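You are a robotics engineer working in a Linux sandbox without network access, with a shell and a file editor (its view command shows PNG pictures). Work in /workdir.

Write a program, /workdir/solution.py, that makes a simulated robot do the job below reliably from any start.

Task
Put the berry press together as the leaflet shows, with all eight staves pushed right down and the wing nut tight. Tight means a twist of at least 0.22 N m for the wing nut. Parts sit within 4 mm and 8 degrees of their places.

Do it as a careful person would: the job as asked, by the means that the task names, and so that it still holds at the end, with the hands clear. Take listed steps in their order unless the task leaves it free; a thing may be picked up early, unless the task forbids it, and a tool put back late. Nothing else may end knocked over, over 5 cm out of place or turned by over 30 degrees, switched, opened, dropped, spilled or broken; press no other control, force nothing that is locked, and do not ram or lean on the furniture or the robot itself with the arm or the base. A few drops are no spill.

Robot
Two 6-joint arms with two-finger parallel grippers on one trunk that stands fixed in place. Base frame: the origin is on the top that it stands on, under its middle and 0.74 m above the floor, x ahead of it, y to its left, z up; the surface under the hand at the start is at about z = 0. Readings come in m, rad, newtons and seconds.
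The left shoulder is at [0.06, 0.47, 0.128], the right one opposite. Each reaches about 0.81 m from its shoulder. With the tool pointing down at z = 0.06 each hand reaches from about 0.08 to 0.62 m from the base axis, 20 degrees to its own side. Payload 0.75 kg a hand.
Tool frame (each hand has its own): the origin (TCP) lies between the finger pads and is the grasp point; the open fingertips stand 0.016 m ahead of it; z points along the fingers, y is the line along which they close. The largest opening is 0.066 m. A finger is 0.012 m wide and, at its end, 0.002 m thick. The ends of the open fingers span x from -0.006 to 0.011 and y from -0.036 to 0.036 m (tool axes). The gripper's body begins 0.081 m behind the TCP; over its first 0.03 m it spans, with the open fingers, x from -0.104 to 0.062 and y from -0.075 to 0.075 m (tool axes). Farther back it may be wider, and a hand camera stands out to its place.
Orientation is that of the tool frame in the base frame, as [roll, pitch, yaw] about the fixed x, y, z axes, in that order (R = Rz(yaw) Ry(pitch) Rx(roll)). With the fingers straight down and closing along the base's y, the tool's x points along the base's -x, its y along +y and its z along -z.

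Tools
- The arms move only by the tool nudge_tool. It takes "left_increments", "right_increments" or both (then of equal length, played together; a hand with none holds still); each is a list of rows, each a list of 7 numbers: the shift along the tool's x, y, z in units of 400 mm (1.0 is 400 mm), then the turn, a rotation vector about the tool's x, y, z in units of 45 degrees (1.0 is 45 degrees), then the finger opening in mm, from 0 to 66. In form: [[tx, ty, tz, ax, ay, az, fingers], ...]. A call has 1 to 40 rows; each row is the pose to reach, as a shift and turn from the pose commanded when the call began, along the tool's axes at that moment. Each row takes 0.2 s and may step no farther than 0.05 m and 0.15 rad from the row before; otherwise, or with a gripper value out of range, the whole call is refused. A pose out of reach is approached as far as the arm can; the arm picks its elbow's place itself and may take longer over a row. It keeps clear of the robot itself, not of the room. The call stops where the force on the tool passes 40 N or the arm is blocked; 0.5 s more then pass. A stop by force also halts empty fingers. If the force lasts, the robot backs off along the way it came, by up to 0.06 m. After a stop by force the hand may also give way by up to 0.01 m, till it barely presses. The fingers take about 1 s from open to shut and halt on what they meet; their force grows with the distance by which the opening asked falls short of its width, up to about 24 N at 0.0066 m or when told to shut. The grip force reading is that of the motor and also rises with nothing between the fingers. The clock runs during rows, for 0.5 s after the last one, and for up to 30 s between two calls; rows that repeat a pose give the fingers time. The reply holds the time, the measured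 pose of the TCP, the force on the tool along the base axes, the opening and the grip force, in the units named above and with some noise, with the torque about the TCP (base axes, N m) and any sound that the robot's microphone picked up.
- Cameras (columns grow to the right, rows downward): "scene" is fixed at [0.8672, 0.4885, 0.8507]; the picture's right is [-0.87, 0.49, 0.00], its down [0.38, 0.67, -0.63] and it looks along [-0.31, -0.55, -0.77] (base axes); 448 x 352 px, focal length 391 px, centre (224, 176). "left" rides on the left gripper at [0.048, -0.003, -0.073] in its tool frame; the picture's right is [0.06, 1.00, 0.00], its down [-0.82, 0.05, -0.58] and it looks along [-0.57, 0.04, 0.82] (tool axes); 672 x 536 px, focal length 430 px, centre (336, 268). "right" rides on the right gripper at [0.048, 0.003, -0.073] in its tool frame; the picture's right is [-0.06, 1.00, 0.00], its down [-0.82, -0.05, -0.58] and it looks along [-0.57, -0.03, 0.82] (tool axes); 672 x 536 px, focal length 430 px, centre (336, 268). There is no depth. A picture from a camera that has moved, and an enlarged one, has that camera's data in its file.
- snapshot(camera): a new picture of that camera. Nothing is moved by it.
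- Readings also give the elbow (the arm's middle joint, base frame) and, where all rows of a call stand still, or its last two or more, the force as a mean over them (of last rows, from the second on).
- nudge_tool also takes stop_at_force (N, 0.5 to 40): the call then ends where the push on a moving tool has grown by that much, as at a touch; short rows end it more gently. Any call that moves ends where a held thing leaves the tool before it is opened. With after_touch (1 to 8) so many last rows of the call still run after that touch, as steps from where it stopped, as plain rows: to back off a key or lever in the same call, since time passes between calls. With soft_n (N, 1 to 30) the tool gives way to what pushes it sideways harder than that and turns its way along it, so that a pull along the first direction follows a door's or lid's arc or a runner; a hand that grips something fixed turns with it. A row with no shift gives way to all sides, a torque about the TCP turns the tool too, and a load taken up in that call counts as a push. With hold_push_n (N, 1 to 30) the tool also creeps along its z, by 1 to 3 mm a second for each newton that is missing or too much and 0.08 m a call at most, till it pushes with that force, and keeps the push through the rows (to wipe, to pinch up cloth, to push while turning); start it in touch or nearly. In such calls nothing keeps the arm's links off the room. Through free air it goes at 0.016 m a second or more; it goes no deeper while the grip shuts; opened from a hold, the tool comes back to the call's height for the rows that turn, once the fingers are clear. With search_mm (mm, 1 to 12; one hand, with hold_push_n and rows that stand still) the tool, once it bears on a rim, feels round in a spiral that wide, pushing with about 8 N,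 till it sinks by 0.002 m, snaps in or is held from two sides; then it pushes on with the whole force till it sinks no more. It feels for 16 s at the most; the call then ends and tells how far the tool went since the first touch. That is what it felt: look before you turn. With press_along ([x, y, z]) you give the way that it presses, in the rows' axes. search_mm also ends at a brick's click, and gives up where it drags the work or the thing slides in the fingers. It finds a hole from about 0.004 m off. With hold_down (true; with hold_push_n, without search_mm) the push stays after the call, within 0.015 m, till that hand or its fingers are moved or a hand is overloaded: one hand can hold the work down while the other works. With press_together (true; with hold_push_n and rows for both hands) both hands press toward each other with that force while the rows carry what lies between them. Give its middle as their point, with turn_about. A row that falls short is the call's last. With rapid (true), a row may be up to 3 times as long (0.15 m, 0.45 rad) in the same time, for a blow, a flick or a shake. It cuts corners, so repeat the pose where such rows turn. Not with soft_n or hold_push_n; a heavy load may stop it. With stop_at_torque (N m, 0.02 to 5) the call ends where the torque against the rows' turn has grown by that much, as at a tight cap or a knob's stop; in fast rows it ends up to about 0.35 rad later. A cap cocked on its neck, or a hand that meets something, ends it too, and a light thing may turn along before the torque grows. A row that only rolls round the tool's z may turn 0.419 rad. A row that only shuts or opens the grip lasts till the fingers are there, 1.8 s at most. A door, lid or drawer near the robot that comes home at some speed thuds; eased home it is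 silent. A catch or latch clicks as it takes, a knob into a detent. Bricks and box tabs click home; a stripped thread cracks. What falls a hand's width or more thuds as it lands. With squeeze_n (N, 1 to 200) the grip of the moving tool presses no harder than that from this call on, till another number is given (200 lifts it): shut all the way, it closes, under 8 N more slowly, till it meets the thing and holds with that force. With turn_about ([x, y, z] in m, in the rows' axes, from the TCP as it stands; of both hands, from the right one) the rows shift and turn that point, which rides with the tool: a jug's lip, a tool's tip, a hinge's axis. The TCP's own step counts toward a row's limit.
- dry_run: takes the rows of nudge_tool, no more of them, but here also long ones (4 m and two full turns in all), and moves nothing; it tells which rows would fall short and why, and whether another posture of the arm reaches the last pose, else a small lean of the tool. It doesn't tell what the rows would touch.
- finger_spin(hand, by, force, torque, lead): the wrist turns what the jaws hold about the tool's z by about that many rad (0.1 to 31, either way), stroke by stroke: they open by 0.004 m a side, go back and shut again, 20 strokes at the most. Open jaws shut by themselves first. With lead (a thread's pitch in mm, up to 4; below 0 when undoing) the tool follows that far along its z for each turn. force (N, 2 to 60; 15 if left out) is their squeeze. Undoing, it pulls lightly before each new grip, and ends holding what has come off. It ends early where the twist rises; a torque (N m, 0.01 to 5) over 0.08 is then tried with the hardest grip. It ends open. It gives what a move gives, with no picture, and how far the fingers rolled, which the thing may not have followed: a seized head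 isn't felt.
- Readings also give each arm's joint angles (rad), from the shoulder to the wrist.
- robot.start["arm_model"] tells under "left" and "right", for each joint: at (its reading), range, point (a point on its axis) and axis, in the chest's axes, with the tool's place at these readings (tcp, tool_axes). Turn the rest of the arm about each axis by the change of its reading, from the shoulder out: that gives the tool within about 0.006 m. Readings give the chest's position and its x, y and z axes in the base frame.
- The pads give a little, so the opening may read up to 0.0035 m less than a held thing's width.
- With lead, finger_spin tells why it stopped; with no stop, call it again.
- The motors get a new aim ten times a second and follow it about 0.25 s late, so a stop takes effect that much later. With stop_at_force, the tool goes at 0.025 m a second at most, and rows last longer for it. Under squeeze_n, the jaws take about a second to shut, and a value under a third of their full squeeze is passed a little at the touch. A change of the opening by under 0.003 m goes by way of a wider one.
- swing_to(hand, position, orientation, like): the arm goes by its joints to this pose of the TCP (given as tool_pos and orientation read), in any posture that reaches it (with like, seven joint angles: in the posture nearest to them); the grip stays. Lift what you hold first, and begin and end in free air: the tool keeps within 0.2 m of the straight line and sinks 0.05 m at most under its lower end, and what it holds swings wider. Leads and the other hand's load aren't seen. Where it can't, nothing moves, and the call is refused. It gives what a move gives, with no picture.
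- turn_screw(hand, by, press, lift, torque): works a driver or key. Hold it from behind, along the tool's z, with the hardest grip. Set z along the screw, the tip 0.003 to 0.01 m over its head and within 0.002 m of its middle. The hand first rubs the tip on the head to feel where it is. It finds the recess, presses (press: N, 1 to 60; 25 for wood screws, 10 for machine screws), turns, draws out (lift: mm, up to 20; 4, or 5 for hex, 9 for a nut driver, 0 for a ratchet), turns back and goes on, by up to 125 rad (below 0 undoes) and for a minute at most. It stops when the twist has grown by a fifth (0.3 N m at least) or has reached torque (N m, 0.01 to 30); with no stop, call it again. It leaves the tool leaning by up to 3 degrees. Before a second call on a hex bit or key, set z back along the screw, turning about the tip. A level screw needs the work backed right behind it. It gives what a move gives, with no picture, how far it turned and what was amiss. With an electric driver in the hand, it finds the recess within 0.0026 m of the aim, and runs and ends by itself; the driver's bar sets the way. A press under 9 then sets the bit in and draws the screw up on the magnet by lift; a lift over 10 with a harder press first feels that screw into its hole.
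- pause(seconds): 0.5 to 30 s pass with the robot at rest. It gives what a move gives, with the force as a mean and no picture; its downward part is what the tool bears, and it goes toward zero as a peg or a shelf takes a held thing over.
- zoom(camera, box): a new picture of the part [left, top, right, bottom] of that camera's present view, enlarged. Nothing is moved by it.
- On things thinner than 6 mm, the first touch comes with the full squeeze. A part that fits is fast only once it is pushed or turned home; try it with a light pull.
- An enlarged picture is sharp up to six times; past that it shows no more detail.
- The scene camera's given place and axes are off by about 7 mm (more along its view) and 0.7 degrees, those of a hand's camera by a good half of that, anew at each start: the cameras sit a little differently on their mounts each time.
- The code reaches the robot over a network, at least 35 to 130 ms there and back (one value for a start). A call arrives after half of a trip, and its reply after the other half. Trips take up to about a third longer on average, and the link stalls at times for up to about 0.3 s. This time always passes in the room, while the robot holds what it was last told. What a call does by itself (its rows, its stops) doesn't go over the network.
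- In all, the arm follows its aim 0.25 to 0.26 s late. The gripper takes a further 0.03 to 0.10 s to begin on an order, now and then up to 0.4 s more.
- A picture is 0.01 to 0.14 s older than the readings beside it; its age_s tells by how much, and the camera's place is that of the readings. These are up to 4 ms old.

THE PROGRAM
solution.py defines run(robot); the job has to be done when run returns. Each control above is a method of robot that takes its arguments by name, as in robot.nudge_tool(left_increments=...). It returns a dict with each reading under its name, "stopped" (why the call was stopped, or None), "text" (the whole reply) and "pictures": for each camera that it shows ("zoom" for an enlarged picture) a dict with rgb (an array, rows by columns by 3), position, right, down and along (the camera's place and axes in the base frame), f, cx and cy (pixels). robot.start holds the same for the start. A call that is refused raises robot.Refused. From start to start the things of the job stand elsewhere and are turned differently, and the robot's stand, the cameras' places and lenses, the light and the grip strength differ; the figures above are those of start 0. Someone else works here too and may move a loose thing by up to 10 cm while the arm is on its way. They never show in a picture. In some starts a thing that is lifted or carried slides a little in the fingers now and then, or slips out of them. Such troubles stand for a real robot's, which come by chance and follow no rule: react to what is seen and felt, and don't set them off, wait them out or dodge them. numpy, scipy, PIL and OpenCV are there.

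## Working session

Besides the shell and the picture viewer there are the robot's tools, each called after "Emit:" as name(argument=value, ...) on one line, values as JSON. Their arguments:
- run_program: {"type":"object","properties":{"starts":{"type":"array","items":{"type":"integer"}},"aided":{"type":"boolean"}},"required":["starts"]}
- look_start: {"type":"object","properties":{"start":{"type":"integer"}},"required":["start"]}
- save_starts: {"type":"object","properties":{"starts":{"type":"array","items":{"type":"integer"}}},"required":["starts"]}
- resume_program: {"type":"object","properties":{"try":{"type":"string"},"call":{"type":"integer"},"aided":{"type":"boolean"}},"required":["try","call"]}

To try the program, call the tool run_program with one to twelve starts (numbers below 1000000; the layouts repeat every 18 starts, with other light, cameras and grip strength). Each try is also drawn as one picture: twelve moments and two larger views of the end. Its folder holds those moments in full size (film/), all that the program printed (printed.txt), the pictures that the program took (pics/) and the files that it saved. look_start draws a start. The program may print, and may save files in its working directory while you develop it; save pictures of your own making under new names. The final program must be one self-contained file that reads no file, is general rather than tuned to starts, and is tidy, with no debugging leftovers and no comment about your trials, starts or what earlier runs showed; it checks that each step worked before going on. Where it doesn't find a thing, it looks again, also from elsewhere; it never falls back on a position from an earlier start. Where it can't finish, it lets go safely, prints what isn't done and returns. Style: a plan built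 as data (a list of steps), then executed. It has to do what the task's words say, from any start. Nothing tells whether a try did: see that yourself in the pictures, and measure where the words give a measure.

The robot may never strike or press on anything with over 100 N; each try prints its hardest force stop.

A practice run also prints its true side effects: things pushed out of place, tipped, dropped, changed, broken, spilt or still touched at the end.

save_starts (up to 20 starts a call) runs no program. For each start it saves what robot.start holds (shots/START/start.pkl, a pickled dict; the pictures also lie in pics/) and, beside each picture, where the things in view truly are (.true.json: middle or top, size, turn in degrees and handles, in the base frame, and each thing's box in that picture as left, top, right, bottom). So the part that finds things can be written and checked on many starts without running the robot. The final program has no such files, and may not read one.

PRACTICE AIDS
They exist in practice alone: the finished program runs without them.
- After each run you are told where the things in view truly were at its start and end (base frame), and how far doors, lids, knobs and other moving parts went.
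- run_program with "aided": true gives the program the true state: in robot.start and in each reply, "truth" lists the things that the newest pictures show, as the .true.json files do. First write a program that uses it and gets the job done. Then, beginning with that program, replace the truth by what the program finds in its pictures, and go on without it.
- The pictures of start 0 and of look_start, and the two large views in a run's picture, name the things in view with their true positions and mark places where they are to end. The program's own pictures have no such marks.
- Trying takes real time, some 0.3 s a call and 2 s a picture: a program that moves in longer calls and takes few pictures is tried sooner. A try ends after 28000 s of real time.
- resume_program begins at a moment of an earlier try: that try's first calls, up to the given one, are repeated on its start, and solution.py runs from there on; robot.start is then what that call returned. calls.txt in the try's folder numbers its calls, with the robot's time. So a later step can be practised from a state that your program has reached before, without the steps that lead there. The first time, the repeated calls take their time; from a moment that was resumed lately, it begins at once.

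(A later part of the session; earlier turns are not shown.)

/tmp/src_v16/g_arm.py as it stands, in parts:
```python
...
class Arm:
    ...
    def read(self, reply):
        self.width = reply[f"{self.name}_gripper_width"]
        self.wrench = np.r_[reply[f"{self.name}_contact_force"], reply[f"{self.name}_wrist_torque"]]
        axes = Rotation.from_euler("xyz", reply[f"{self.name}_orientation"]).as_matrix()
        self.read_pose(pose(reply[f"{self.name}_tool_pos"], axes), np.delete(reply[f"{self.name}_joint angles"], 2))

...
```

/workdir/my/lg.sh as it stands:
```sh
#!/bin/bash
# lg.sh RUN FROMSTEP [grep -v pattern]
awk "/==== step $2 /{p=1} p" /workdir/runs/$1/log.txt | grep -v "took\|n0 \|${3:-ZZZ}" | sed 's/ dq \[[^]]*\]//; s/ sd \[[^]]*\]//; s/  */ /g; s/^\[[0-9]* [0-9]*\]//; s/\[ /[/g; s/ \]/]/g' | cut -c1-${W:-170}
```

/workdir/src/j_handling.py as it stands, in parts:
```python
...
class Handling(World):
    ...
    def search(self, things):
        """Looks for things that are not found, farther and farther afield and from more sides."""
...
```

View /workdir/my/a.png

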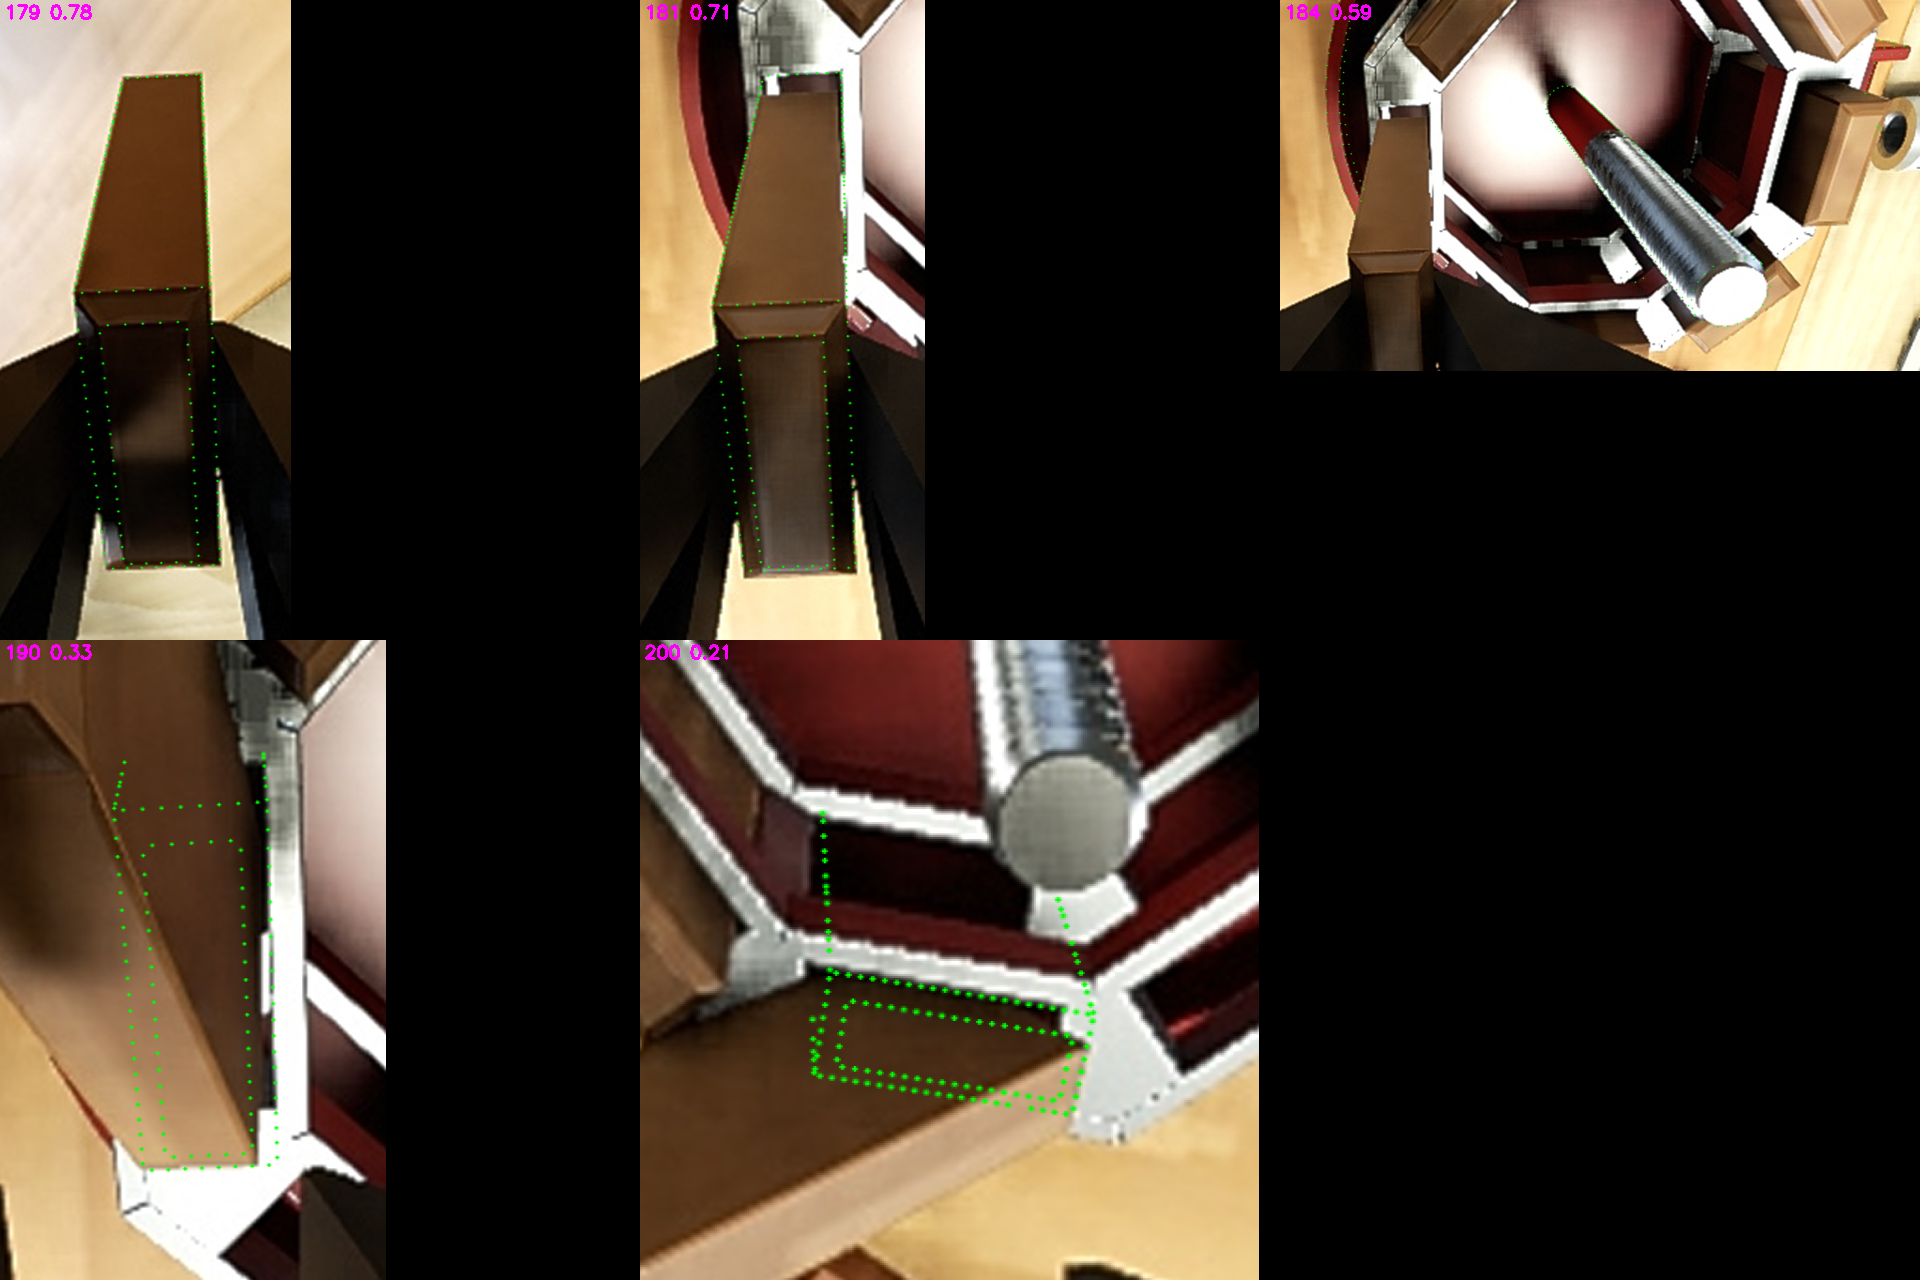

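```bash
cd /workdir/my; cat > slips.py <<'EOF'
import re,sys,glob,numpy as np
for d in sorted(glob.glob(f'/workdir/runs/{sys.argv[1]}*')):
    L=open(d+'/log.txt').read().split('\n'); ctx='';prev=None; n=0; step=''
    for l in L:
        if '==== step' in l: step=l.split('step')[1].split()[0]
        m=re.search(r'see#(\d+) (\w)>(\S+) ([\d.]+) n(\d+) (\[.*?\]) (\[.*?\])',l)
        if not m:
            w=l.split('] ',1)[-1].split()
            if w and w[0] in('line_up','is_seated','shut_on','hand_over','put_down','pick','let_go','inspect'): ctx=w[0]
            if 'took' not in l: prev=None
            continue
        cur=(int(m[1]),m[2],m[3],float(m[4]),m[6],m[7])
        if prev and prev[1:3]==cur[1:3] and '+' not in cur[2] and cur[2] not in('left','right'):
            n+=1
            if cur[3]>=best+.035 and cur[3]>.3: print(d[-7:],step,ctx,cur[0],cur[2],best,'->',cur[3],re.sub(' +',' ',cur[4]+cur[5]))
            best=max(best,cur[3])
        else: best=cur[3]
        prev=cur
    print(d[-7:],'pairs',n)
EOF
python3 slips.py 018 | grep -v "is_seated\|inspect\|let_go"; grep -c "9 rows" ../runs/018*/log.txt; W=150 ./lg.sh 018_start19 6 'see#' | head -16
```

```text
start18 3 hand_over 56 stave 0.61 -> 0.74 [ 0.2 0.9 -2.6][1.9 1.5 1.1]
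start18 3 line_up 60 stave 0.42 -> 0.59 [-2.8 -0.6 -1.6][-1. 3.9 0.2]
start18 4 hand_over 83 stave 0.67 -> 0.74 [ 1.8 2.5 -2.6][-0.1 -0.8 -0.4]
start18 5 hand_over 104 stave 0.69 -> 0.77 [ 1.4 2.1 -1.9][ 0.3 -0.6 -0.1]
start18 6 hand_over 125 stave 0.7 -> 0.76 [ 1.2 1.7 -1.3][ 0. -0.9 -0. ]
start18 6 line_up 129 stave 0.36 -> 0.55 [ 0.8 -0.3 -2.2][ 0.2 -0.1 0.4]
start18 7 pick 141 stave 0.77 -> 0.89 [ 0.2 -0. 0.3][-0. 0. -0.3]
start18 7 hand_over 146 stave 0.68 -> 0.79 [ 1. 1.7 -1.9][-0. -0.8 -0.1]
start18 7 line_up 150 stave 0.33 -> 0.55 [-1.1 -0.5 -1.7][-0.8 0.5 0.2]
start18 8 hand_over 167 stave 0.73 -> 0.77 [ 0.1 1.6 -1.5][ 0.5 -0.7 0. ]
start18 8 line_up 171 stave 0.3 -> 0.65 [-0.7 -1.6 -1.4][-1. 0.1 0.2]
start18 9 hand_over 188 stave 0.69 -> 0.77 [ 0.8 1. -1.9][ 0.3 -0.7 -0.8]
start18 10 hand_over 208 stave 0.65 -> 0.75 [ 0.9 1.2 -2. ][ 0.3 -0.8 -0.5]
start18 10 line_up 212 stave 0.53 -> 0.58 [-1.2 0.7 -0.3][ 0.8 1.3 -0.2]
start18 15 put_down 305 collar 0.77 -> 0.82 [ 2.2 -4. -2.4][0.2 1.1 0.5]
start18 pairs 91
start19 3 hand_over 70 stave 0.67 -> 0.84 [-1.2 -0.1 -5.3][2. 1.3 1.4]
start19 4 pick 92 stave 0.75 -> 0.89 [ 0.4 0.2 -0.1][ 0. -0.2 -0.1]
start19 4 hand_over 97 stave 0.72 -> 0.84 [ 0.8 0.9 -3. ][1.8 0.5 1.2]
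start19 5 pick 113 stave 0.72 -> 0.86 [ 0.5 0.2 -0.2][ 0.1 0. -0.3]
start19 5 hand_over 118 stave 0.71 -> 0.79 [ 1.1 0.1 -1.9][1.2 0.5 1. ]
start19 6 hand_over 152 stave 0.63 -> 0.72 [-0.3 -1. -3.7][ 2.6 0.6 -1.5]
start19 6 line_up 156 stave 0.53 -> 0.65 [ 0.5 -0.5 -1.9][-0.8 -0.4 -0.2]
start19 7 hand_over 173 stave 0.72 -> 0.81 [ 0.7 0.3 -2.5][1.6 0.8 1.1]
start19 7 line_up 177 stave 0.52 -> 0.65 [-1.5 0.2 -1.1][ 0.3 1.1 -0.4]
start19 8 hand_over 194 stave 0.71 -> 0.81 [ 1.1 0.2 -3.6][ 0.2 -0.6 -0.7]
start19 9 hand_over 213 stave 0.71 -> 0.82 [-0.3 0.5 -2.9][1.8 0.8 0.9]
start19 10 hand_over 234 stave 0.77 -> 0.83 [ 1.1 0. -3.3][ 0.2 -0.6 -0.5]
start19 10 line_up 238 stave 0.56 -> 0.62 [ 0.1 -0. -1.5][ 0.5 -0. -0.3]
start19 15 line_up 333 block 0.79 -> 0.84 [ 0. 0. -0.][-0. -0. -0.]
start19 pairs 96
start20 3 pick 67 stave 0.75 -> 0.79 [ 0.1 -0.5 -0.1][ 0.1 -0. -0.3]
start20 3 pick 68 stave 0.79 -> 0.85 [-0.5 -0.1 -0. ][ 0.3 -0.2 0. ]
start20 3 pick 85 stave 0.74 -> 0.82 [ 0.4 -0.5 -1.3][0.1 0.1 0.1]
start20 3 hand_over 89 stave 0.63 -> 0.71 [-1.3 0.5 -1.6][3. 0.4 0.8]
start20 4 hand_over 123 stave 0.7 -> 0.74 [-0.1 1. -0. ][1.5 1.6 1.8]
start20 5 hand_over 156 stave 0.72 -> 0.81 [ 0.5 1. -1.6][ 0.1 -0.3 -0.7]
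start20 6 hand_over 188 stave 0.77 -> 0.82 [ 0.8 0.7 -1.1][ 0.1 -0.5 -0.6]
start20 9 hand_over 278 stave 0.75 -> 0.84 [ 1.2 0.3 -0.8][ 0.2 -0.9 -0.8]
start20 10 line_up 309 stave 0.33 -> 0.64 [ 0.7 -0.5 -1.6][ 0.2 -0.4 -0.1]
start20 15 line_up 408 block 0.74 -> 0.84 [ 0.2 0.4 -0.5][-0.3 0.4 0. ]
start20 pairs 130
start24 3 pick 61 stave 0.73 -> 0.77 [ 0.3 -0.6 -0.9][-0. 0. -0.1]
start24 3 pick 62 stave 0.77 -> 0.83 [ 1.2 0.2 -2.4][-0.2 -0.2 -0.5]
start24 4 pick 82 stave 0.79 -> 0.88 [-0.5 0.1 0.3][-0. 0. -0.]
start24 7 pick 145 stave 0.88 -> 0.94 [ 0. 0.1 -0.1][ 0. 0.1 -0.1]
start24 pairs 74
start27 3 hand_over 73 stave 0.75 -> 0.79 [-1.1 0.2 -0.8][ 0.6 -2.3 -1.6]
start27 4 pick 91 stave 0.39 -> 0.82 [ 0. -0.2 0.6][ 0. -0.1 -0.1]
start27 4 hand_over 96 stave 0.72 -> 0.78 [2. 1.8 0. ][-1.5 1.9 0.7]
start27 5 pick 126 stave 0.71 -> 0.86 [-0. -0.6 0. ][ 0. 0.1 -0.3]
start27 5 hand_over 129 stave 0.76 -> 0.8 [ 0.3 -0.6 0.3][ 0.8 0.6 -0.1]
start27 5 line_up 135 stave 0.62 -> 0.7 [-1.9 -0.2 1.4][-0. 1.7 0.3]
start27 9 hand_over 212 stave 0.76 -> 0.8 [-0.8 -0.9 -0.3][ 1.6 -1.9 -0.7]
start27 10 hand_over 233 stave 0.73 -> 0.82 [-0.8 -1.2 -0.6][ 2.3 -1.7 -0.4]
start27 15 line_up 348 block 0.0 -> 0.9 [ 0.7 0.4 -0.1][ 0.1 -0.3 -0.2]
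start27 16 put_down 360 nut 0.23 -> 0.34 [ 0.4 -1.1 -0.1][0.3 0. 6. ]
start27 16 put_down 361 nut 0.34 -> 0.41 [ 0.5 -1.2 -0.2][0.1 0.2 8.4]
start27 pairs 102
start28 3 shut_on 73 stave 0.75 -> 0.8 [ 0.1 3.3 -3.6][0.5 0.4 0.5]
start28 3 line_up 81 stave 0.48 -> 0.67 [0.1 1.4 1.6][ 2.7 -0.1 -0.1]
start28 4 pick 99 stave 0.63 -> 0.7 [ 0.2 -0.2 -0.4][-0. 0. 0.1]
start28 4 pick 100 stave 0.7 -> 0.79 [-0.6 -0.3 1. ][ 0.2 -0.2 -0.1]
start28 4 line_up 108 stave 0.45 -> 0.61 [ 0. -0.1 -1.8][-0.6 -0.3 0.2]
start28 5 pick 120 stave 0.63 -> 0.7 [ 0.1 -0.1 -0.2][-0. 0.1 -0.1]
start28 5 pick 121 stave 0.7 -> 0.75 [ 0.2 -0.1 0.9][ 0.4 -0.1 0.1]
start28 5 hand_over 125 stave 0.64 -> 0.68 [ 0.8 -0.4 0.9][ 1. -4.1 -3.1]
start28 5 shut_on 127 stave 0.58 -> 0.8 [-0.7 3.5 -5. ][-1.8 3.9 3.4]
start28 7 hand_over 167 stave 0.69 -> 0.75 [-0.1 2.1 -1.8][-0.3 0. 0.1]
start28 7 line_up 171 stave 0.56 -> 0.66 [ 0.4 -0.9 -1.7][-1. -0.6 -0. ]
start28 8 hand_over 188 stave 0.64 -> 0.7 [ 0.8 -0.1 -1.7][-0. -1.9 -1.2]
start28 9 hand_over 209 stave 0.63 -> 0.68 [ 0.4 0.2 -0.7][-0. -1.6 -1. ]
start28 pairs 90
start30 3 pick 66 stave 0.73 -> 0.8 [ 1. -0.6 -0.7][-0. -0.1 0.5]
start30 3 hand_over 71 stave 0.56 -> 0.67 [-0. 2.7 -2.5][-0.7 -2.3 -1. ]
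start30 4 pick 87 stave 0.71 -> 0.83 [ 0.4 0.1 -0.2][-0. -0.2 -0.1]
start30 4 hand_over 92 stave 0.51 -> 0.73 [ 1.6 1.5 -3.4][ 0. -2.3 -0.5]
start30 5 pick 108 stave 0.64 -> 0.77 [ 0.5 -0.2 -0.2][ 0. -0.1 0. ]
start30 5 hand_over 111 stave 0.79 -> 0.85 [ 0.8 1.3 -0.3][-3. 1.6 0.2]
start30 5 hand_over 113 stave 0.57 -> 0.77 [ 0.1 2.1 -2. ][ 2.8 -0.6 0.5]
start30 5 line_up 117 stave 0.51 -> 0.61 [-0.8 -0.1 -0.8][-0.1 0.9 0.1]
start30 6 hand_over 132 stave 0.74 -> 0.82 [ 0.4 0.4 -0.6][-0.7 0.7 0.4]
start30 6 hand_over 134 stave 0.48 -> 0.69 [ 0.5 1.4 -1.8][ 2.9 -0.8 0.4]
start30 7 line_up 165 stave 0.36 -> 0.62 [ 0. 1. -3.5][ 0. 0.1 -0. ]
start30 9 pick 198 stave 0.78 -> 0.86 [-0.2 0.6 -0.1][-0. 0. -0.2]
start30 9 hand_over 202 stave 0.69 -> 0.74 [-0.2 0.9 -2.3][0.6 0.3 0.5]
start30 10 line_up 225 stave 0.44 -> 0.67 [-2.1 -1.9 -0.5][-2.1 2.2 -0. ]
start30 15 line_up 318 block 0.57 -> 0.8 [ 0.5 -0.3 -0.2][-0.3 0.1 -0.1]
start30 pairs 86
start34 3 hand_over 49 stave 0.72 -> 0.78 [-0.1 -0.7 0.1][-0.6 2.1 1.3]
start34 3 hand_over 51 stave 0.76 -> 0.82 [ 0.6 2.3 -2.7][2.4 0.2 1.1]
start34 4 pick 67 stave 0.72 -> 0.79 [ 1. -0.4 -0.8][-0. -0. 0.1]
start34 5 hand_over 91 stave 0.73 -> 0.8 [-1.1 -1.1 -0.3][ 2.3 -2.1 -0.7]
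start34 5 line_up 97 stave 0.63 -> 0.67 [-0.2 -1.2 0. ][-1.5 0.2 -0. ]
start34 7 pick 130 stave 0.83 -> 0.89 [ 0.3 -0.5 -0. ][-0. 0.1 -0.4]
start34 8 line_up 160 stave 0.59 -> 0.79 [-0.4 -1. -1.2][-1.4 0.3 0.2]
start34 9 line_up 181 stave 0.67 -> 0.71 [-0.3 -1.4 -0.5][-2. 0.4 -0.1]
start34 9 hand_over 207 stave 0.73 -> 0.77 [ 0.2 1.4 -1.9][-0.7 -0.6 -0.7]
start34 9 line_up 211 stave 0.45 -> 0.49 [-0.3 0.7 -0.9][ 3.8 0.4 -0.1]
start34 9 line_up 212 stave 0.49 -> 0.64 [-0.6 4.8 -1.7][9.9 0.9 0.6]
start34 9 line_up 218 stave 0.43 -> 0.51 [-0.1 -0.1 1.7][ 3.1 0.4 -0.1]
start34 9 pick 262 block 0.83 -> 0.89 [-1.2 1.2 -2.2][-0. 0.2 0.2]
start34 9 pick 283 block 0.84 -> 0.89 [-1.2 1.2 -2.2][-0. 0.2 0.2]
start34 9 pick 308 block 0.83 -> 0.89 [-1.3 1.2 -2.2][-0. 0.3 0.1]
start34 9 pick 349 block 0.83 -> 0.88 [-1.3 1.2 -2.2][-0. 0.3 0.1]
start34 9 pick 370 block 0.84 -> 0.89 [-1.3 1.3 -2.3][-0. 0.3 0.2]
start34 pairs 76
../runs/018_start18/log.txt:56
../runs/018_start19/log.txt:51
../runs/018_start20/log.txt:60
../runs/018_start24/log.txt:42
../runs/018_start27/log.txt:52
../runs/018_start28/log.txt:53
../runs/018_start30/log.txt:56
../runs/018_start34/log.txt:50
 ==== step 6 fit stave 4
 fetch_stave
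 pick left stave 
 l 19 rows at [430. 160. 86.] err [0.3 -0.5 -0.8] 0.3° w45.8
 l 9 rows at [432. 162. 34.] err [0.6 1.1 2.4] 0.2° w46.1
 l 5 rows at [432. 162. 34.] err [0.9 1.2 2.3] 0.3° w46.1
 shut_on left stave 
 l 5 rows at [433. 163. 70.] err [1.4 2.8 -6.8] 0.7° w0.1
 PRINT fit stave 4: the stave slipped out of the fingers
 recover
 l 20 rows at [312. 501. 276.] err [1.4 1.1 -1.7] 0.3° w12.0
 r 20 rows at [309. -501. 283.] err [-1.1 -0.7 4.8] 1.0° w18.0
 fetch_stave
 pick left stave 
 l 16 rows at [550. 367. 87.] err [-0.9 0.3 -3.8] 0.6° w46.1
 l 9 rows at [553. 350. 39.] err [0.8 -0.9 1.2] 0.3° w46.0
```

```bash
cd /workdir/my; cat > ent.py <<'EOF'
import re,sys,glob
for d in sorted(glob.glob(f'/workdir/runs/{sys.argv[1]}*')):
    out=[];on=0
    for l in open(d+'/log.txt'):
        w=l.split('] ',1)[-1].split()
        if not w: continue
        if w[0]=='line_up': cur=[w[-1][:3]]; out.append(cur); on=1
        elif w[0] in('let_go','PRINT','nudge_tool'): on=0
        elif w[0]=='SEAT': out[-1].append('|'+'/'.join(w[-7::2]))
        elif on and w[0]=='r':
            e=[float(x) for x in re.search(r'err \[(.*?)\]',l)[1].split()]
            cur.append('%s:%.0f,%.0f'%(w[1],(e[0]**2+e[1]**2)**.5,e[2]))
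    print(d[-7:])
    for c in out:
        s=' '.join(c)
        if len(sys.argv)>2 or re.search(r'9:.* 2:',s) or len(c)>7: print('   ',s)
    print('    n',len(out), 'worst seat',[max(float(c[-1][1:].split('/')[k]) for c in out if c[-1][0]=='|' and c[0]!='nut') for k in range(4)] if any(c[-1][0]=='|' for c in out) else '')
EOF
python3 ent.py 018 | cut -c1-200
```

```text
start18
    sta 10:1,0 10:1,1 10:0,-0 6:1,6 9:3,-1 2:1,-0 9:1,4 |0.7/-0.3/0.1/0.5
    sta 10:2,-1 10:1,1 7:1,8 9:3,8 9:5,8 9:5,7 9:8,0 2:1,-1 9:1,1 |0.8/-0.6/0.3/0.5
    tub 10:2,0 10:1,1 7:2,-0 20:2,8 9:4,8 9:6,7 2:1,7 |0.6/0.5/0.1/0.2
    n 15 worst seat [1.5, 0.5, 1.0, 1.1]
start19
    sta 10:1,1 10:1,-2 6:1,5 9:3,1 2:1,0 10:1,4 |0.4/0.2/0.7/0.7
    sta 10:1,1 10:1,-1 6:1,7 9:2,2 2:1,2 10:1,6 |0.4/0.4/0.6/0.6
    tub 10:0,-1 6:1,0 20:0,8 9:3,7 9:4,6 2:1,6 |0.7/0.3/0.7/0.7
    col 10:0,0 7:1,5 9:2,-0 2:0,-0 4:0,4 |0.9/0.1/0.2/0.3
    n 15 worst seat [0.9, 0.8, 1.6, 1.6]
start20
    cag 10:1,2 7:1,7 3:2,17 9:4,16 9:5,16 2:2,16 |0.2/-0.3/0.4/0.4
    sta 10:1,-0 10:1,-2 6:1,5 9:2,4 9:4,3 9:4,3 9:5,2 2:2,-0 10:1,4 |0.5/0.4/0.8/0.8
    sta 10:1,0 10:1,0 7:0,7 9:2,-1 2:1,-1 9:1,2 |0.5/0.3/0.4/1.7
    sta 10:2,0 10:1,1 7:1,8 9:3,-1 2:1,-1 9:0,3 |0.7/0.1/0.7/1.3
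    sta 10:1,-1 10:1,2 7:1,11 9:3,-1 2:2,0 9:1,6 |0.3/-0.1/0.4/0.5
    tub 10:0,-1 6:2,8 9:5,8 9:4,-3 2:1,-2 20:0,7 9:2,8 9:4,7 2:1,7 |1.1/0.4/0.5/0.6
    col 10:1,-4 10:1,-0 6:1,6 9:2,-2 2:0,-2 4:0,2 |1.0/0.3/0.3/0.3
    n 15 worst seat [1.1, 0.5, 0.9, 1.7]
start24
    cag 10:0,-1 10:0,0 7:1,4 3:1,11 9:4,11 9:5,11 2:3,11 |0.7/-0.5/0.1/1.2
    sta 10:0,-2 6:1,6 9:1,1 2:1,1 10:1,6 |0.8/-0.0/1.4/1.4
    n 12 worst seat [0.9, 0.6, 1.5, 1.6]
start27
    sta 10:1,-0 10:1,-3 6:1,3 9:3,2 2:1,-0 10:2,3 |1.2/-0.0/0.3/0.4
    sta 10:1,-1 6:1,7 9:4,0 2:2,0 10:2,5 |0.8/0.2/0.9/0.9
    tub 10:1,0 10:2,-1 6:1,1 20:2,12 9:3,11 9:2,11 2:4,11 |0.6/0.4/0.4/0.4
    n 15 worst seat [1.2, 0.5, 1.3, 1.3]
start28
    sta 10:0,-1 10:0,0 7:2,10 9:4,9 9:3,8 9:4,8 9:6,8 2:1,7 3:2,6
    sta 10:1,-0 10:0,1 7:1,5 9:3,-2 2:1,-2 9:1,4 |0.3/0.4/0.4/0.6
    sta 10:1,0 10:0,0 7:1,9 9:2,-0 2:1,1 9:0,6 |0.2/0.2/0.7/0.7
    tub 10:0,-0 6:1,0 20:1,9 9:3,9 9:5,8 2:0,8 |0.3/0.4/0.2/0.2
    n 16 worst seat [1.0, 1.0, 0.8, 0.9]
start30
    cag 10:2,-0 10:1,1 7:2,3 3:2,10 9:3,9 9:5,9 2:3,9 |0.7/-0.2/0.1/0.7
    sta 10:0,0 7:0,8 9:2,-1 2:1,-1 9:1,3 |0.9/0.1/1.2/1.2
    sta 10:0,-1 6:1,7 9:2,1 2:1,0 9:0,3 |0.3/-0.2/0.7/0.9
    sta 10:1,-2 10:0,-0 6:0,9 9:2,0 2:0,2 10:1,6 |0.7/-0.4/1.8/1.8
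    tub 10:1,0 7:1,1 20:1,11 9:2,11 9:3,10 2:2,10 |1.0/0.5/0.7/0.7
    n 15 worst seat [1.2, 0.5, 1.8, 1.8]
start34
    sta 10:1,-0 6:1,8 9:2,0 2:0,1 10:1,6 |0.1/-0.5/0.9/2.2
    sta 10:1,-1 10:2,0 7:2,9 9:3,8 9:4,8 9:2,6 9:2,5 2:3,4 10:12,12 9:10,11 9:9,10 2:11,10
    sta 10:1,-0 10:1,-0 10:2,-2 10:2,-0 6:0,8 9:2,8 9:2,6 9:2,5 9:2,4 2:5,4 10:10,21 9:14,18 9:17,17 2:14,16
    n 9 worst seat [2.1, 0.3, 4.3, 4.3]
```

```bash
cd /workdir/my; W=170 ./lg.sh 018_start20 3 | head -52 | cut -c1-150; echo; W=170 ./lg.sh 018_start27 5 | head -14;  W=170 ./lg.sh 018_start27 11 'see#.*\(cage\|pan\|stave\)' | head -44
```

```text
 ==== step 3 fit stave 1
 fetch_stave
 pick left stave 
 l 14 rows at [419. 400. 86.] err [-0.5 1. -0.8] 0.1° w46.1
 see#66 l>stave 0.75 n178 [1.4 -0.4 0.4] [0. -0. -0.]
 see#67 l>stave 0.79 n209 [0.1 -0.5 -0.1] [0.1 -0. -0.3]
 see#68 l>stave 0.85 n133 [-0.5 -0.1 -0.] [0.3 -0.2 0.]
 l 9 rows at [420. 398. 43.] err [1.2 -1.1 11.4] 1.0° w45.5
 nudge_tool {} | stopped in row 5 (left hand): the force on the tool passed its limit at 47 N (the readings are from after the stop); the commanded po
 PRINT fit stave 1: the left arm was stopped: stopped in row 5 (left hand): the force on the tool passed its limit at 47 N (the readings are from afte
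 recover
 l 15 rows at [313. 501. 274.] err [3.1 0.7 -4.3] 0.2° w45.9
 r 17 rows at [308. -499. 277.] err [-2.4 0.5 -1.] 0.6° w25.2
 see#69 s>stave 0.88 n218 [0.9 1.4 3.3] [0.1 -0.4 0.1]
 see#70 s>stave 0.86 n212 [1.1 1.2 3.2] [-0.2 -0.1 0.1]
 see#71 s>stave 0.84 n218 [1.3 1.3 3.4] [-0.1 -0.1 0.1]
 see#72 s>stave 0.84 n220 [0.8 1.1 2.9] [-0.3 -0.3 0.2]
 see#73 s>stave 0.82 n211 [1.1 0.9 3.1] [0.1 -0. -0.]
 see#74 s>stave 0.81 n223 [0.9 0.7 2.9] [0.1 -0.6 0.2]
 see#75 s>stave 0.11 n217 [-1.6 -1.2 2.8] [0. 0.4 -0.9]
 see#76 s>stave 0.82 n202 [3.5 3.2 10.9] [0.8 -1. 0.4]
 see#77 s>stave 0.70 n242 [0.5 0.3 1.9] [-0.7 -0.6 0.2]
 see#78 s>tube 0.84 n100 [-0.1 0.1 -0.7] [0.7 -0.1 -0.]
 see#79 s>plate 0.76 n238 [0.1 -0.4 -0.2] [-0.2 0.1 0.]
 see#80 s>block 0.91 n204 [-0.2 -1.9 -3.2] [-0.3 -0.3 0.1]
 see#81 s>block 0.87 n85 [-0.2 -0.4 -0.2] [0.1 0.1 -0.]
 see#82 s>collar 0.73 n133 [-0.1 -0.1 -0.5] [0.3 0.2 -0.4]
 see#83 s>nut 0.82 n160 [0.1 -0.1 -0.3] [0.8 -0.8 -0.1]
 fetch_stave
 pick left stave 
 l 29 rows at [376. 334. 81.] err [0.4 -0.2 -5.3] 0.8° w50.2
 see#84 l>stave 0.74 n195 [-2.8 -1.8 1.1] [-0.5 -0.1 -0.1]
 see#85 l>stave 0.82 n135 [0.4 -0.5 -1.3] [0.1 0.1 0.1]
 l 9 rows at [375. 333. 33.] err [-0.3 -1.2 1.1] 0.2° w49.5
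 shut_on left stave 
 l 5 rows at [374. 334. 75.] err [-0.9 -0.7 -1.7] 0.4° w26.9
 hand_over
 l 38 rows at [402. 135. 108.] err [1.1 1.1 -1.5] 0.8° w26.9
 see#86 l>stave 0.90 n135 [0.1 -0.2 -0.5] [-0.7 2.3 0.7]
 see#87 l>stave 0.91 n135 [0.2 -0.1 -0.6] [-0.8 2.5 0.7]
 r 27 rows at [340. 81. 201.] err [1.3 2.5 6.3] 1.1° w29.0
 see#88 r>stave 0.63 n148 [-1.2 -0.9 -1.2] [0.8 -0.4 -0.3]
 see#89 r>stave 0.71 n139 [-1.3 0.5 -1.6] [3. 0.4 0.8]
 r 9 rows at [361. 101. 149.] err [0.1 -0.7 0.] 0.3° w29.0
 shut_on right stave 
 l 6 rows at [394. 141. 156.] err [1.2 -0.6 -2.8] 0.3° w45.9
 see#90 r>stave 0.80 n202 [1.7 -0.4 -1.7] [-2.2 -1.3 -1.5]
 see#91 r>stave 0.79 n202 [1.7 -0.4 -1.8] [-2.2 -1.3 -1.6]
 PRINT fit stave 1: the right arm finds no free way
 recover
 l 18 rows at [310. 500. 280.] err [0.3 -0.4 2.2] 0.4° w45.9
 see#92 s>stave 0.86 n219 [0.8 1.2 3.] [0. -0.5 0.1]

 ==== step 5 fit stave 3
 fetch_stave
 relay stave left
 rake stave
 r 32 rows at [309. -500. 282.] err [-1.4 -0.1 4.1] 0.5° w17.9
 l 25 rows at [377. 287. 95.] err [-0.4 0.1 -1.7] 0.1° w29.9
 see#111 l>stave 0.75 n274 [1.1 -0.6 0.4] [-0.1 0.1 -0.1]
 see#112 l>stave 0.74 n142 [0. -0.1 -0.3] [-0. 0.1 -0.1]
 see#113 l>stave 0.25 n194 [-0.3 -1.6 0.2] [-0. -0.1 -0.2]
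 PRINT fit stave 3: the stave is not where it was
 recover
 l 16 rows at [311. 500. 280.] err [0.2 -0.1 1.8] 0.5° w29.9
 see#114 s>stave 0.76 n172 [-0.4 0.5 -0.4] [0.6 0. 0.1]
 see#115 s>stave 0.71 n167 [-0.4 0.1 -0.6] [0.6 -0.1 0.2]
 ==== step 11 fit the drain tube
 search 
 search 
 relay drain tube right
 l 20 rows at [309. 499. 278.] err [-0.5 -0.7 0.3] 0.4° w46.1
 pick right drain tube 
 r 15 rows at [630. -260. 125.] err [0.2 -1. 2.1] 0.3° w43.9
 see#250 r>plate 0.76 n447 [-0.2 0.8 1.1] [0.1 -0. 0.]
 see#251 r>tube 0.79 n212 [0.4 0. 0.7] [-0.4 -0.3 -1.]
 r 9 rows at [649. -251. 71.] err [-1. 1.1 -1.] 0.4° w43.9
 shut_on right drain tube 
 r 5 rows at [651. -252. 115.] err [0.3 0.4 -2.2] 0.7° w25.2
 put_down right 
 r 14 rows at [591. -402. 83.] err [0.3 -1.8 -3.] 0.7° w25.2
 see#252 r>tube 0.75 n212 [0.8 -0.3 0.5] [-0.1 0.2 0.]
 see#253 r>tube 0.75 n212 [0.8 -0.3 0.5] [-0.1 0.2 0.1]
 r 4 rows at [590. -399. 71.] err [0.4 0.3 0.6] 0.3° w25.2
 let_go right 
 r 6 rows at [568. -397. 119.] err [-0.2 3.1 -1.9] 0.2° w40.0
 see#254 r>tube 0.81 n212 [-0.3 -0.5 0.1] [-0.1 0.2 1.2]
 search 
 pick right drain tube 
 r 11 rows at [594. -397. 114.] err [-0.5 2.5 2.1] 0.6° w43.5
 see#255 r>tube 0.82 n170 [-0.6 -0. 0.5] [0. 0.1 0.3]
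 r 9 rows at [596. -397. 58.] err [1.3 2.8 0.6] 0.3° w43.5
 r 5 rows at [592. -398. 52.] err [-2. 1.9 -5.2] 0.7° w43.5
 shut_on right drain tube 
 r 5 rows at [595. -398. 102.] err [0.2 1.8 0.] 0.3° w25.1
 put_down right 
 r 10 rows at [563. -431. 78.] err [0.1 -0.4 0.1] 0.2° w25.1
 see#256 r>tube 0.69 n206 [0.4 -0.3 0.1] [-0.2 -0. -0.1]
 see#257 r>tube 0.68 n206 [0.4 -0.3 0.] [-0.3 -0. -0.1]
 r 6 rows at [563. -429. 50.] err [0.6 1.1 1.] 0.3° w25.1
 let_go right 
 r 6 rows at [566. -428. 103.] err [2.9 2.5 -0.4] 0.4° w40.0
 see#258 r>tube 0.81 n172 [-0.3 -0.4 -0.1] [-0. 0.1 -1.2]
 PRINT fit the drain tube: the drain tube cannot be fitted as it is held
 recover
 r 17 rows at [309. -501. 281.] err [-0.5 -0.8 3.1] 0.7° w40.0
 see#259 s>tube 0.76 n188 [1.1 -1.4 0.6] [0.1 -0.4 0.3]
 see#260 s>plate 0.76 n393 [2. -1.2 2.] [0.2 0.1 0.1]
 see#261 s>block 0.87 n258 [-0.4 0.5 -0.7] [0.1 0.3 0.3]
 see#262 s>block 0.81 n237 [0.4 -0.4 0.1] [-0.3 0.1 -1.1]
 see#263 s>collar 0.84 n135 [0.3 -0.2 0.1] [-0. -0.1 -0.2]
```

```bash
cd /workdir/my; export OMP_NUM_THREADS=1; python3 sv.py 018_start20 68 75 76 f; cp a.png b1.png; python3 sv.py 018_start27 91 113 f; python3 -c "
import cv2,numpy as np
a,b=cv2.imread('b1.png'),cv2.imread('a.png'); b=np.pad(b,((0,0),(0,a.shape[1]-b.shape[1]),(0,0))); cv2.imwrite('a.png',np.vstack([a,b]))"; W=170 ./lg.sh 018_start27 4 | head -12; grep "see#" ../runs/018_start20/log.txt | sed -n 1,45p | grep stave | cut -c1-100
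```

```text
 ==== step 4 fit stave 2
 fetch_stave
 pick left stave 
 l 20 rows at [418. 311. 86.] err [-0.7 1.2 -0.7] 0.3° w43.7
 see#90 l>stave 0.39 n103 [0.8 -1.5 1.6] [-0.1 0. 0.]
 see#91 l>stave 0.82 n114 [0. -0.2 0.6] [0. -0.1 -0.1]
 see#92 l>stave 0.76 n118 [-0.4 0.1 -0.] [0. -0.2 -0.1]
 l 9 rows at [412. 311. 33.] err [-0.5 -0.2 1.3] 0.1° w43.7
 shut_on left stave 
 l 5 rows at [412. 310. 77.] err [0. -1.4 -0.1] 0.3° w26.7
 hand_over
 l 20 rows at [395. 142. 107.] err [0. 0.5 -2.2] 0.5° w26.7
[15 17]   see#5 s>stave 0.87 n216 [ 3.2  4.8 12.9] [ 0.4 -1.6  0.6] sd [ 4.9  6.7 16.1]
[15 17]   see#7 s>stave 0.86 n212 [ 3.5  4.3 10.1] [ 0.3 -1.1  0.4] sd [ 6.2  7.4 16. ]
[15 17]   see#8 s>stave 0.86 n221 [ 4.6  4.8 13.3] [-0.3 -1.5  0.5] sd [ 6.2  6.7 16.1]
[15 17]   see#9 s>stave 0.83 n221 [ 2.7  4.6 10.9] [-0.  -1.3  0.5] sd [ 4.9  7.4 16.1]
[15 17]   see#10 s>stave 0.87 n212 [ 5.1  4.4 14.4] [-1.  -1.6  0.3] sd [ 6.3  6.  16.1]
[15 17]   see#11 s>stave 0.81 n223 [ 3.3  4.2 12.9] [ 0.4 -1.8  0.6] sd [ 5.   6.  16.1]
[15 17]   see#15 s>stave 0.73 n224 [2.6 2.4 8.3] [ 1.   0.2 -0. ] sd [ 6.3  5.4 16.1]
[15 17]   see#16 s>stave 0.71 n242 [2.1 2.1 8. ] [-0.6 -1.2  0.3] sd [ 5.   5.3 16.2]
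[17 52]   see#19 l>stave+9 0.78 n1684 [-5.9 -7.9 -0.8] [-1.4  1.3 -0.5] sd [23.  23.1 11.5]
[17 52]   see#20 l>stave 0.77 n181 [ 0.1 -0.1  0.4] [-0.2 -0.   0. ] sd [2.  2.  2.6]
[17 52]   see#21 l>stave 0.80 n243 [ 0.1  0.7 -1.9] [ 0.   0.4 -0.1] sd [1.2 1.7 2.8]
[17 52]   see#22 l>stave 0.81 n241 [ 0.  -0.6  0.7] [-0.3 -0.1 -0.2] sd [0.8 0.7 2. ]
[17 52]   see#23 l>stave 0.83 n259 [0.3 0.5 0.6] [ 0.1 -0.  -0.1] sd [0.8 0.9 2.1]
[17 52]   see#24 l>stave 0.65 n222 [0.1 0.2 0.1] [-0.   0.1 -0. ] sd [0.8 0.8 2. ]
[20 63]   see#30 r>stave 0.00 n23 [ 0.1 -0.2 -0.6] [-0.1  0.  -0.1] sd [1.2 1.9 1.8]
[20 63]   see#31 r>stave 0.46 n30 [-0.  -0.  -0.4] [-0.  0. -0.] sd [1.3 2.2 2. ]
```

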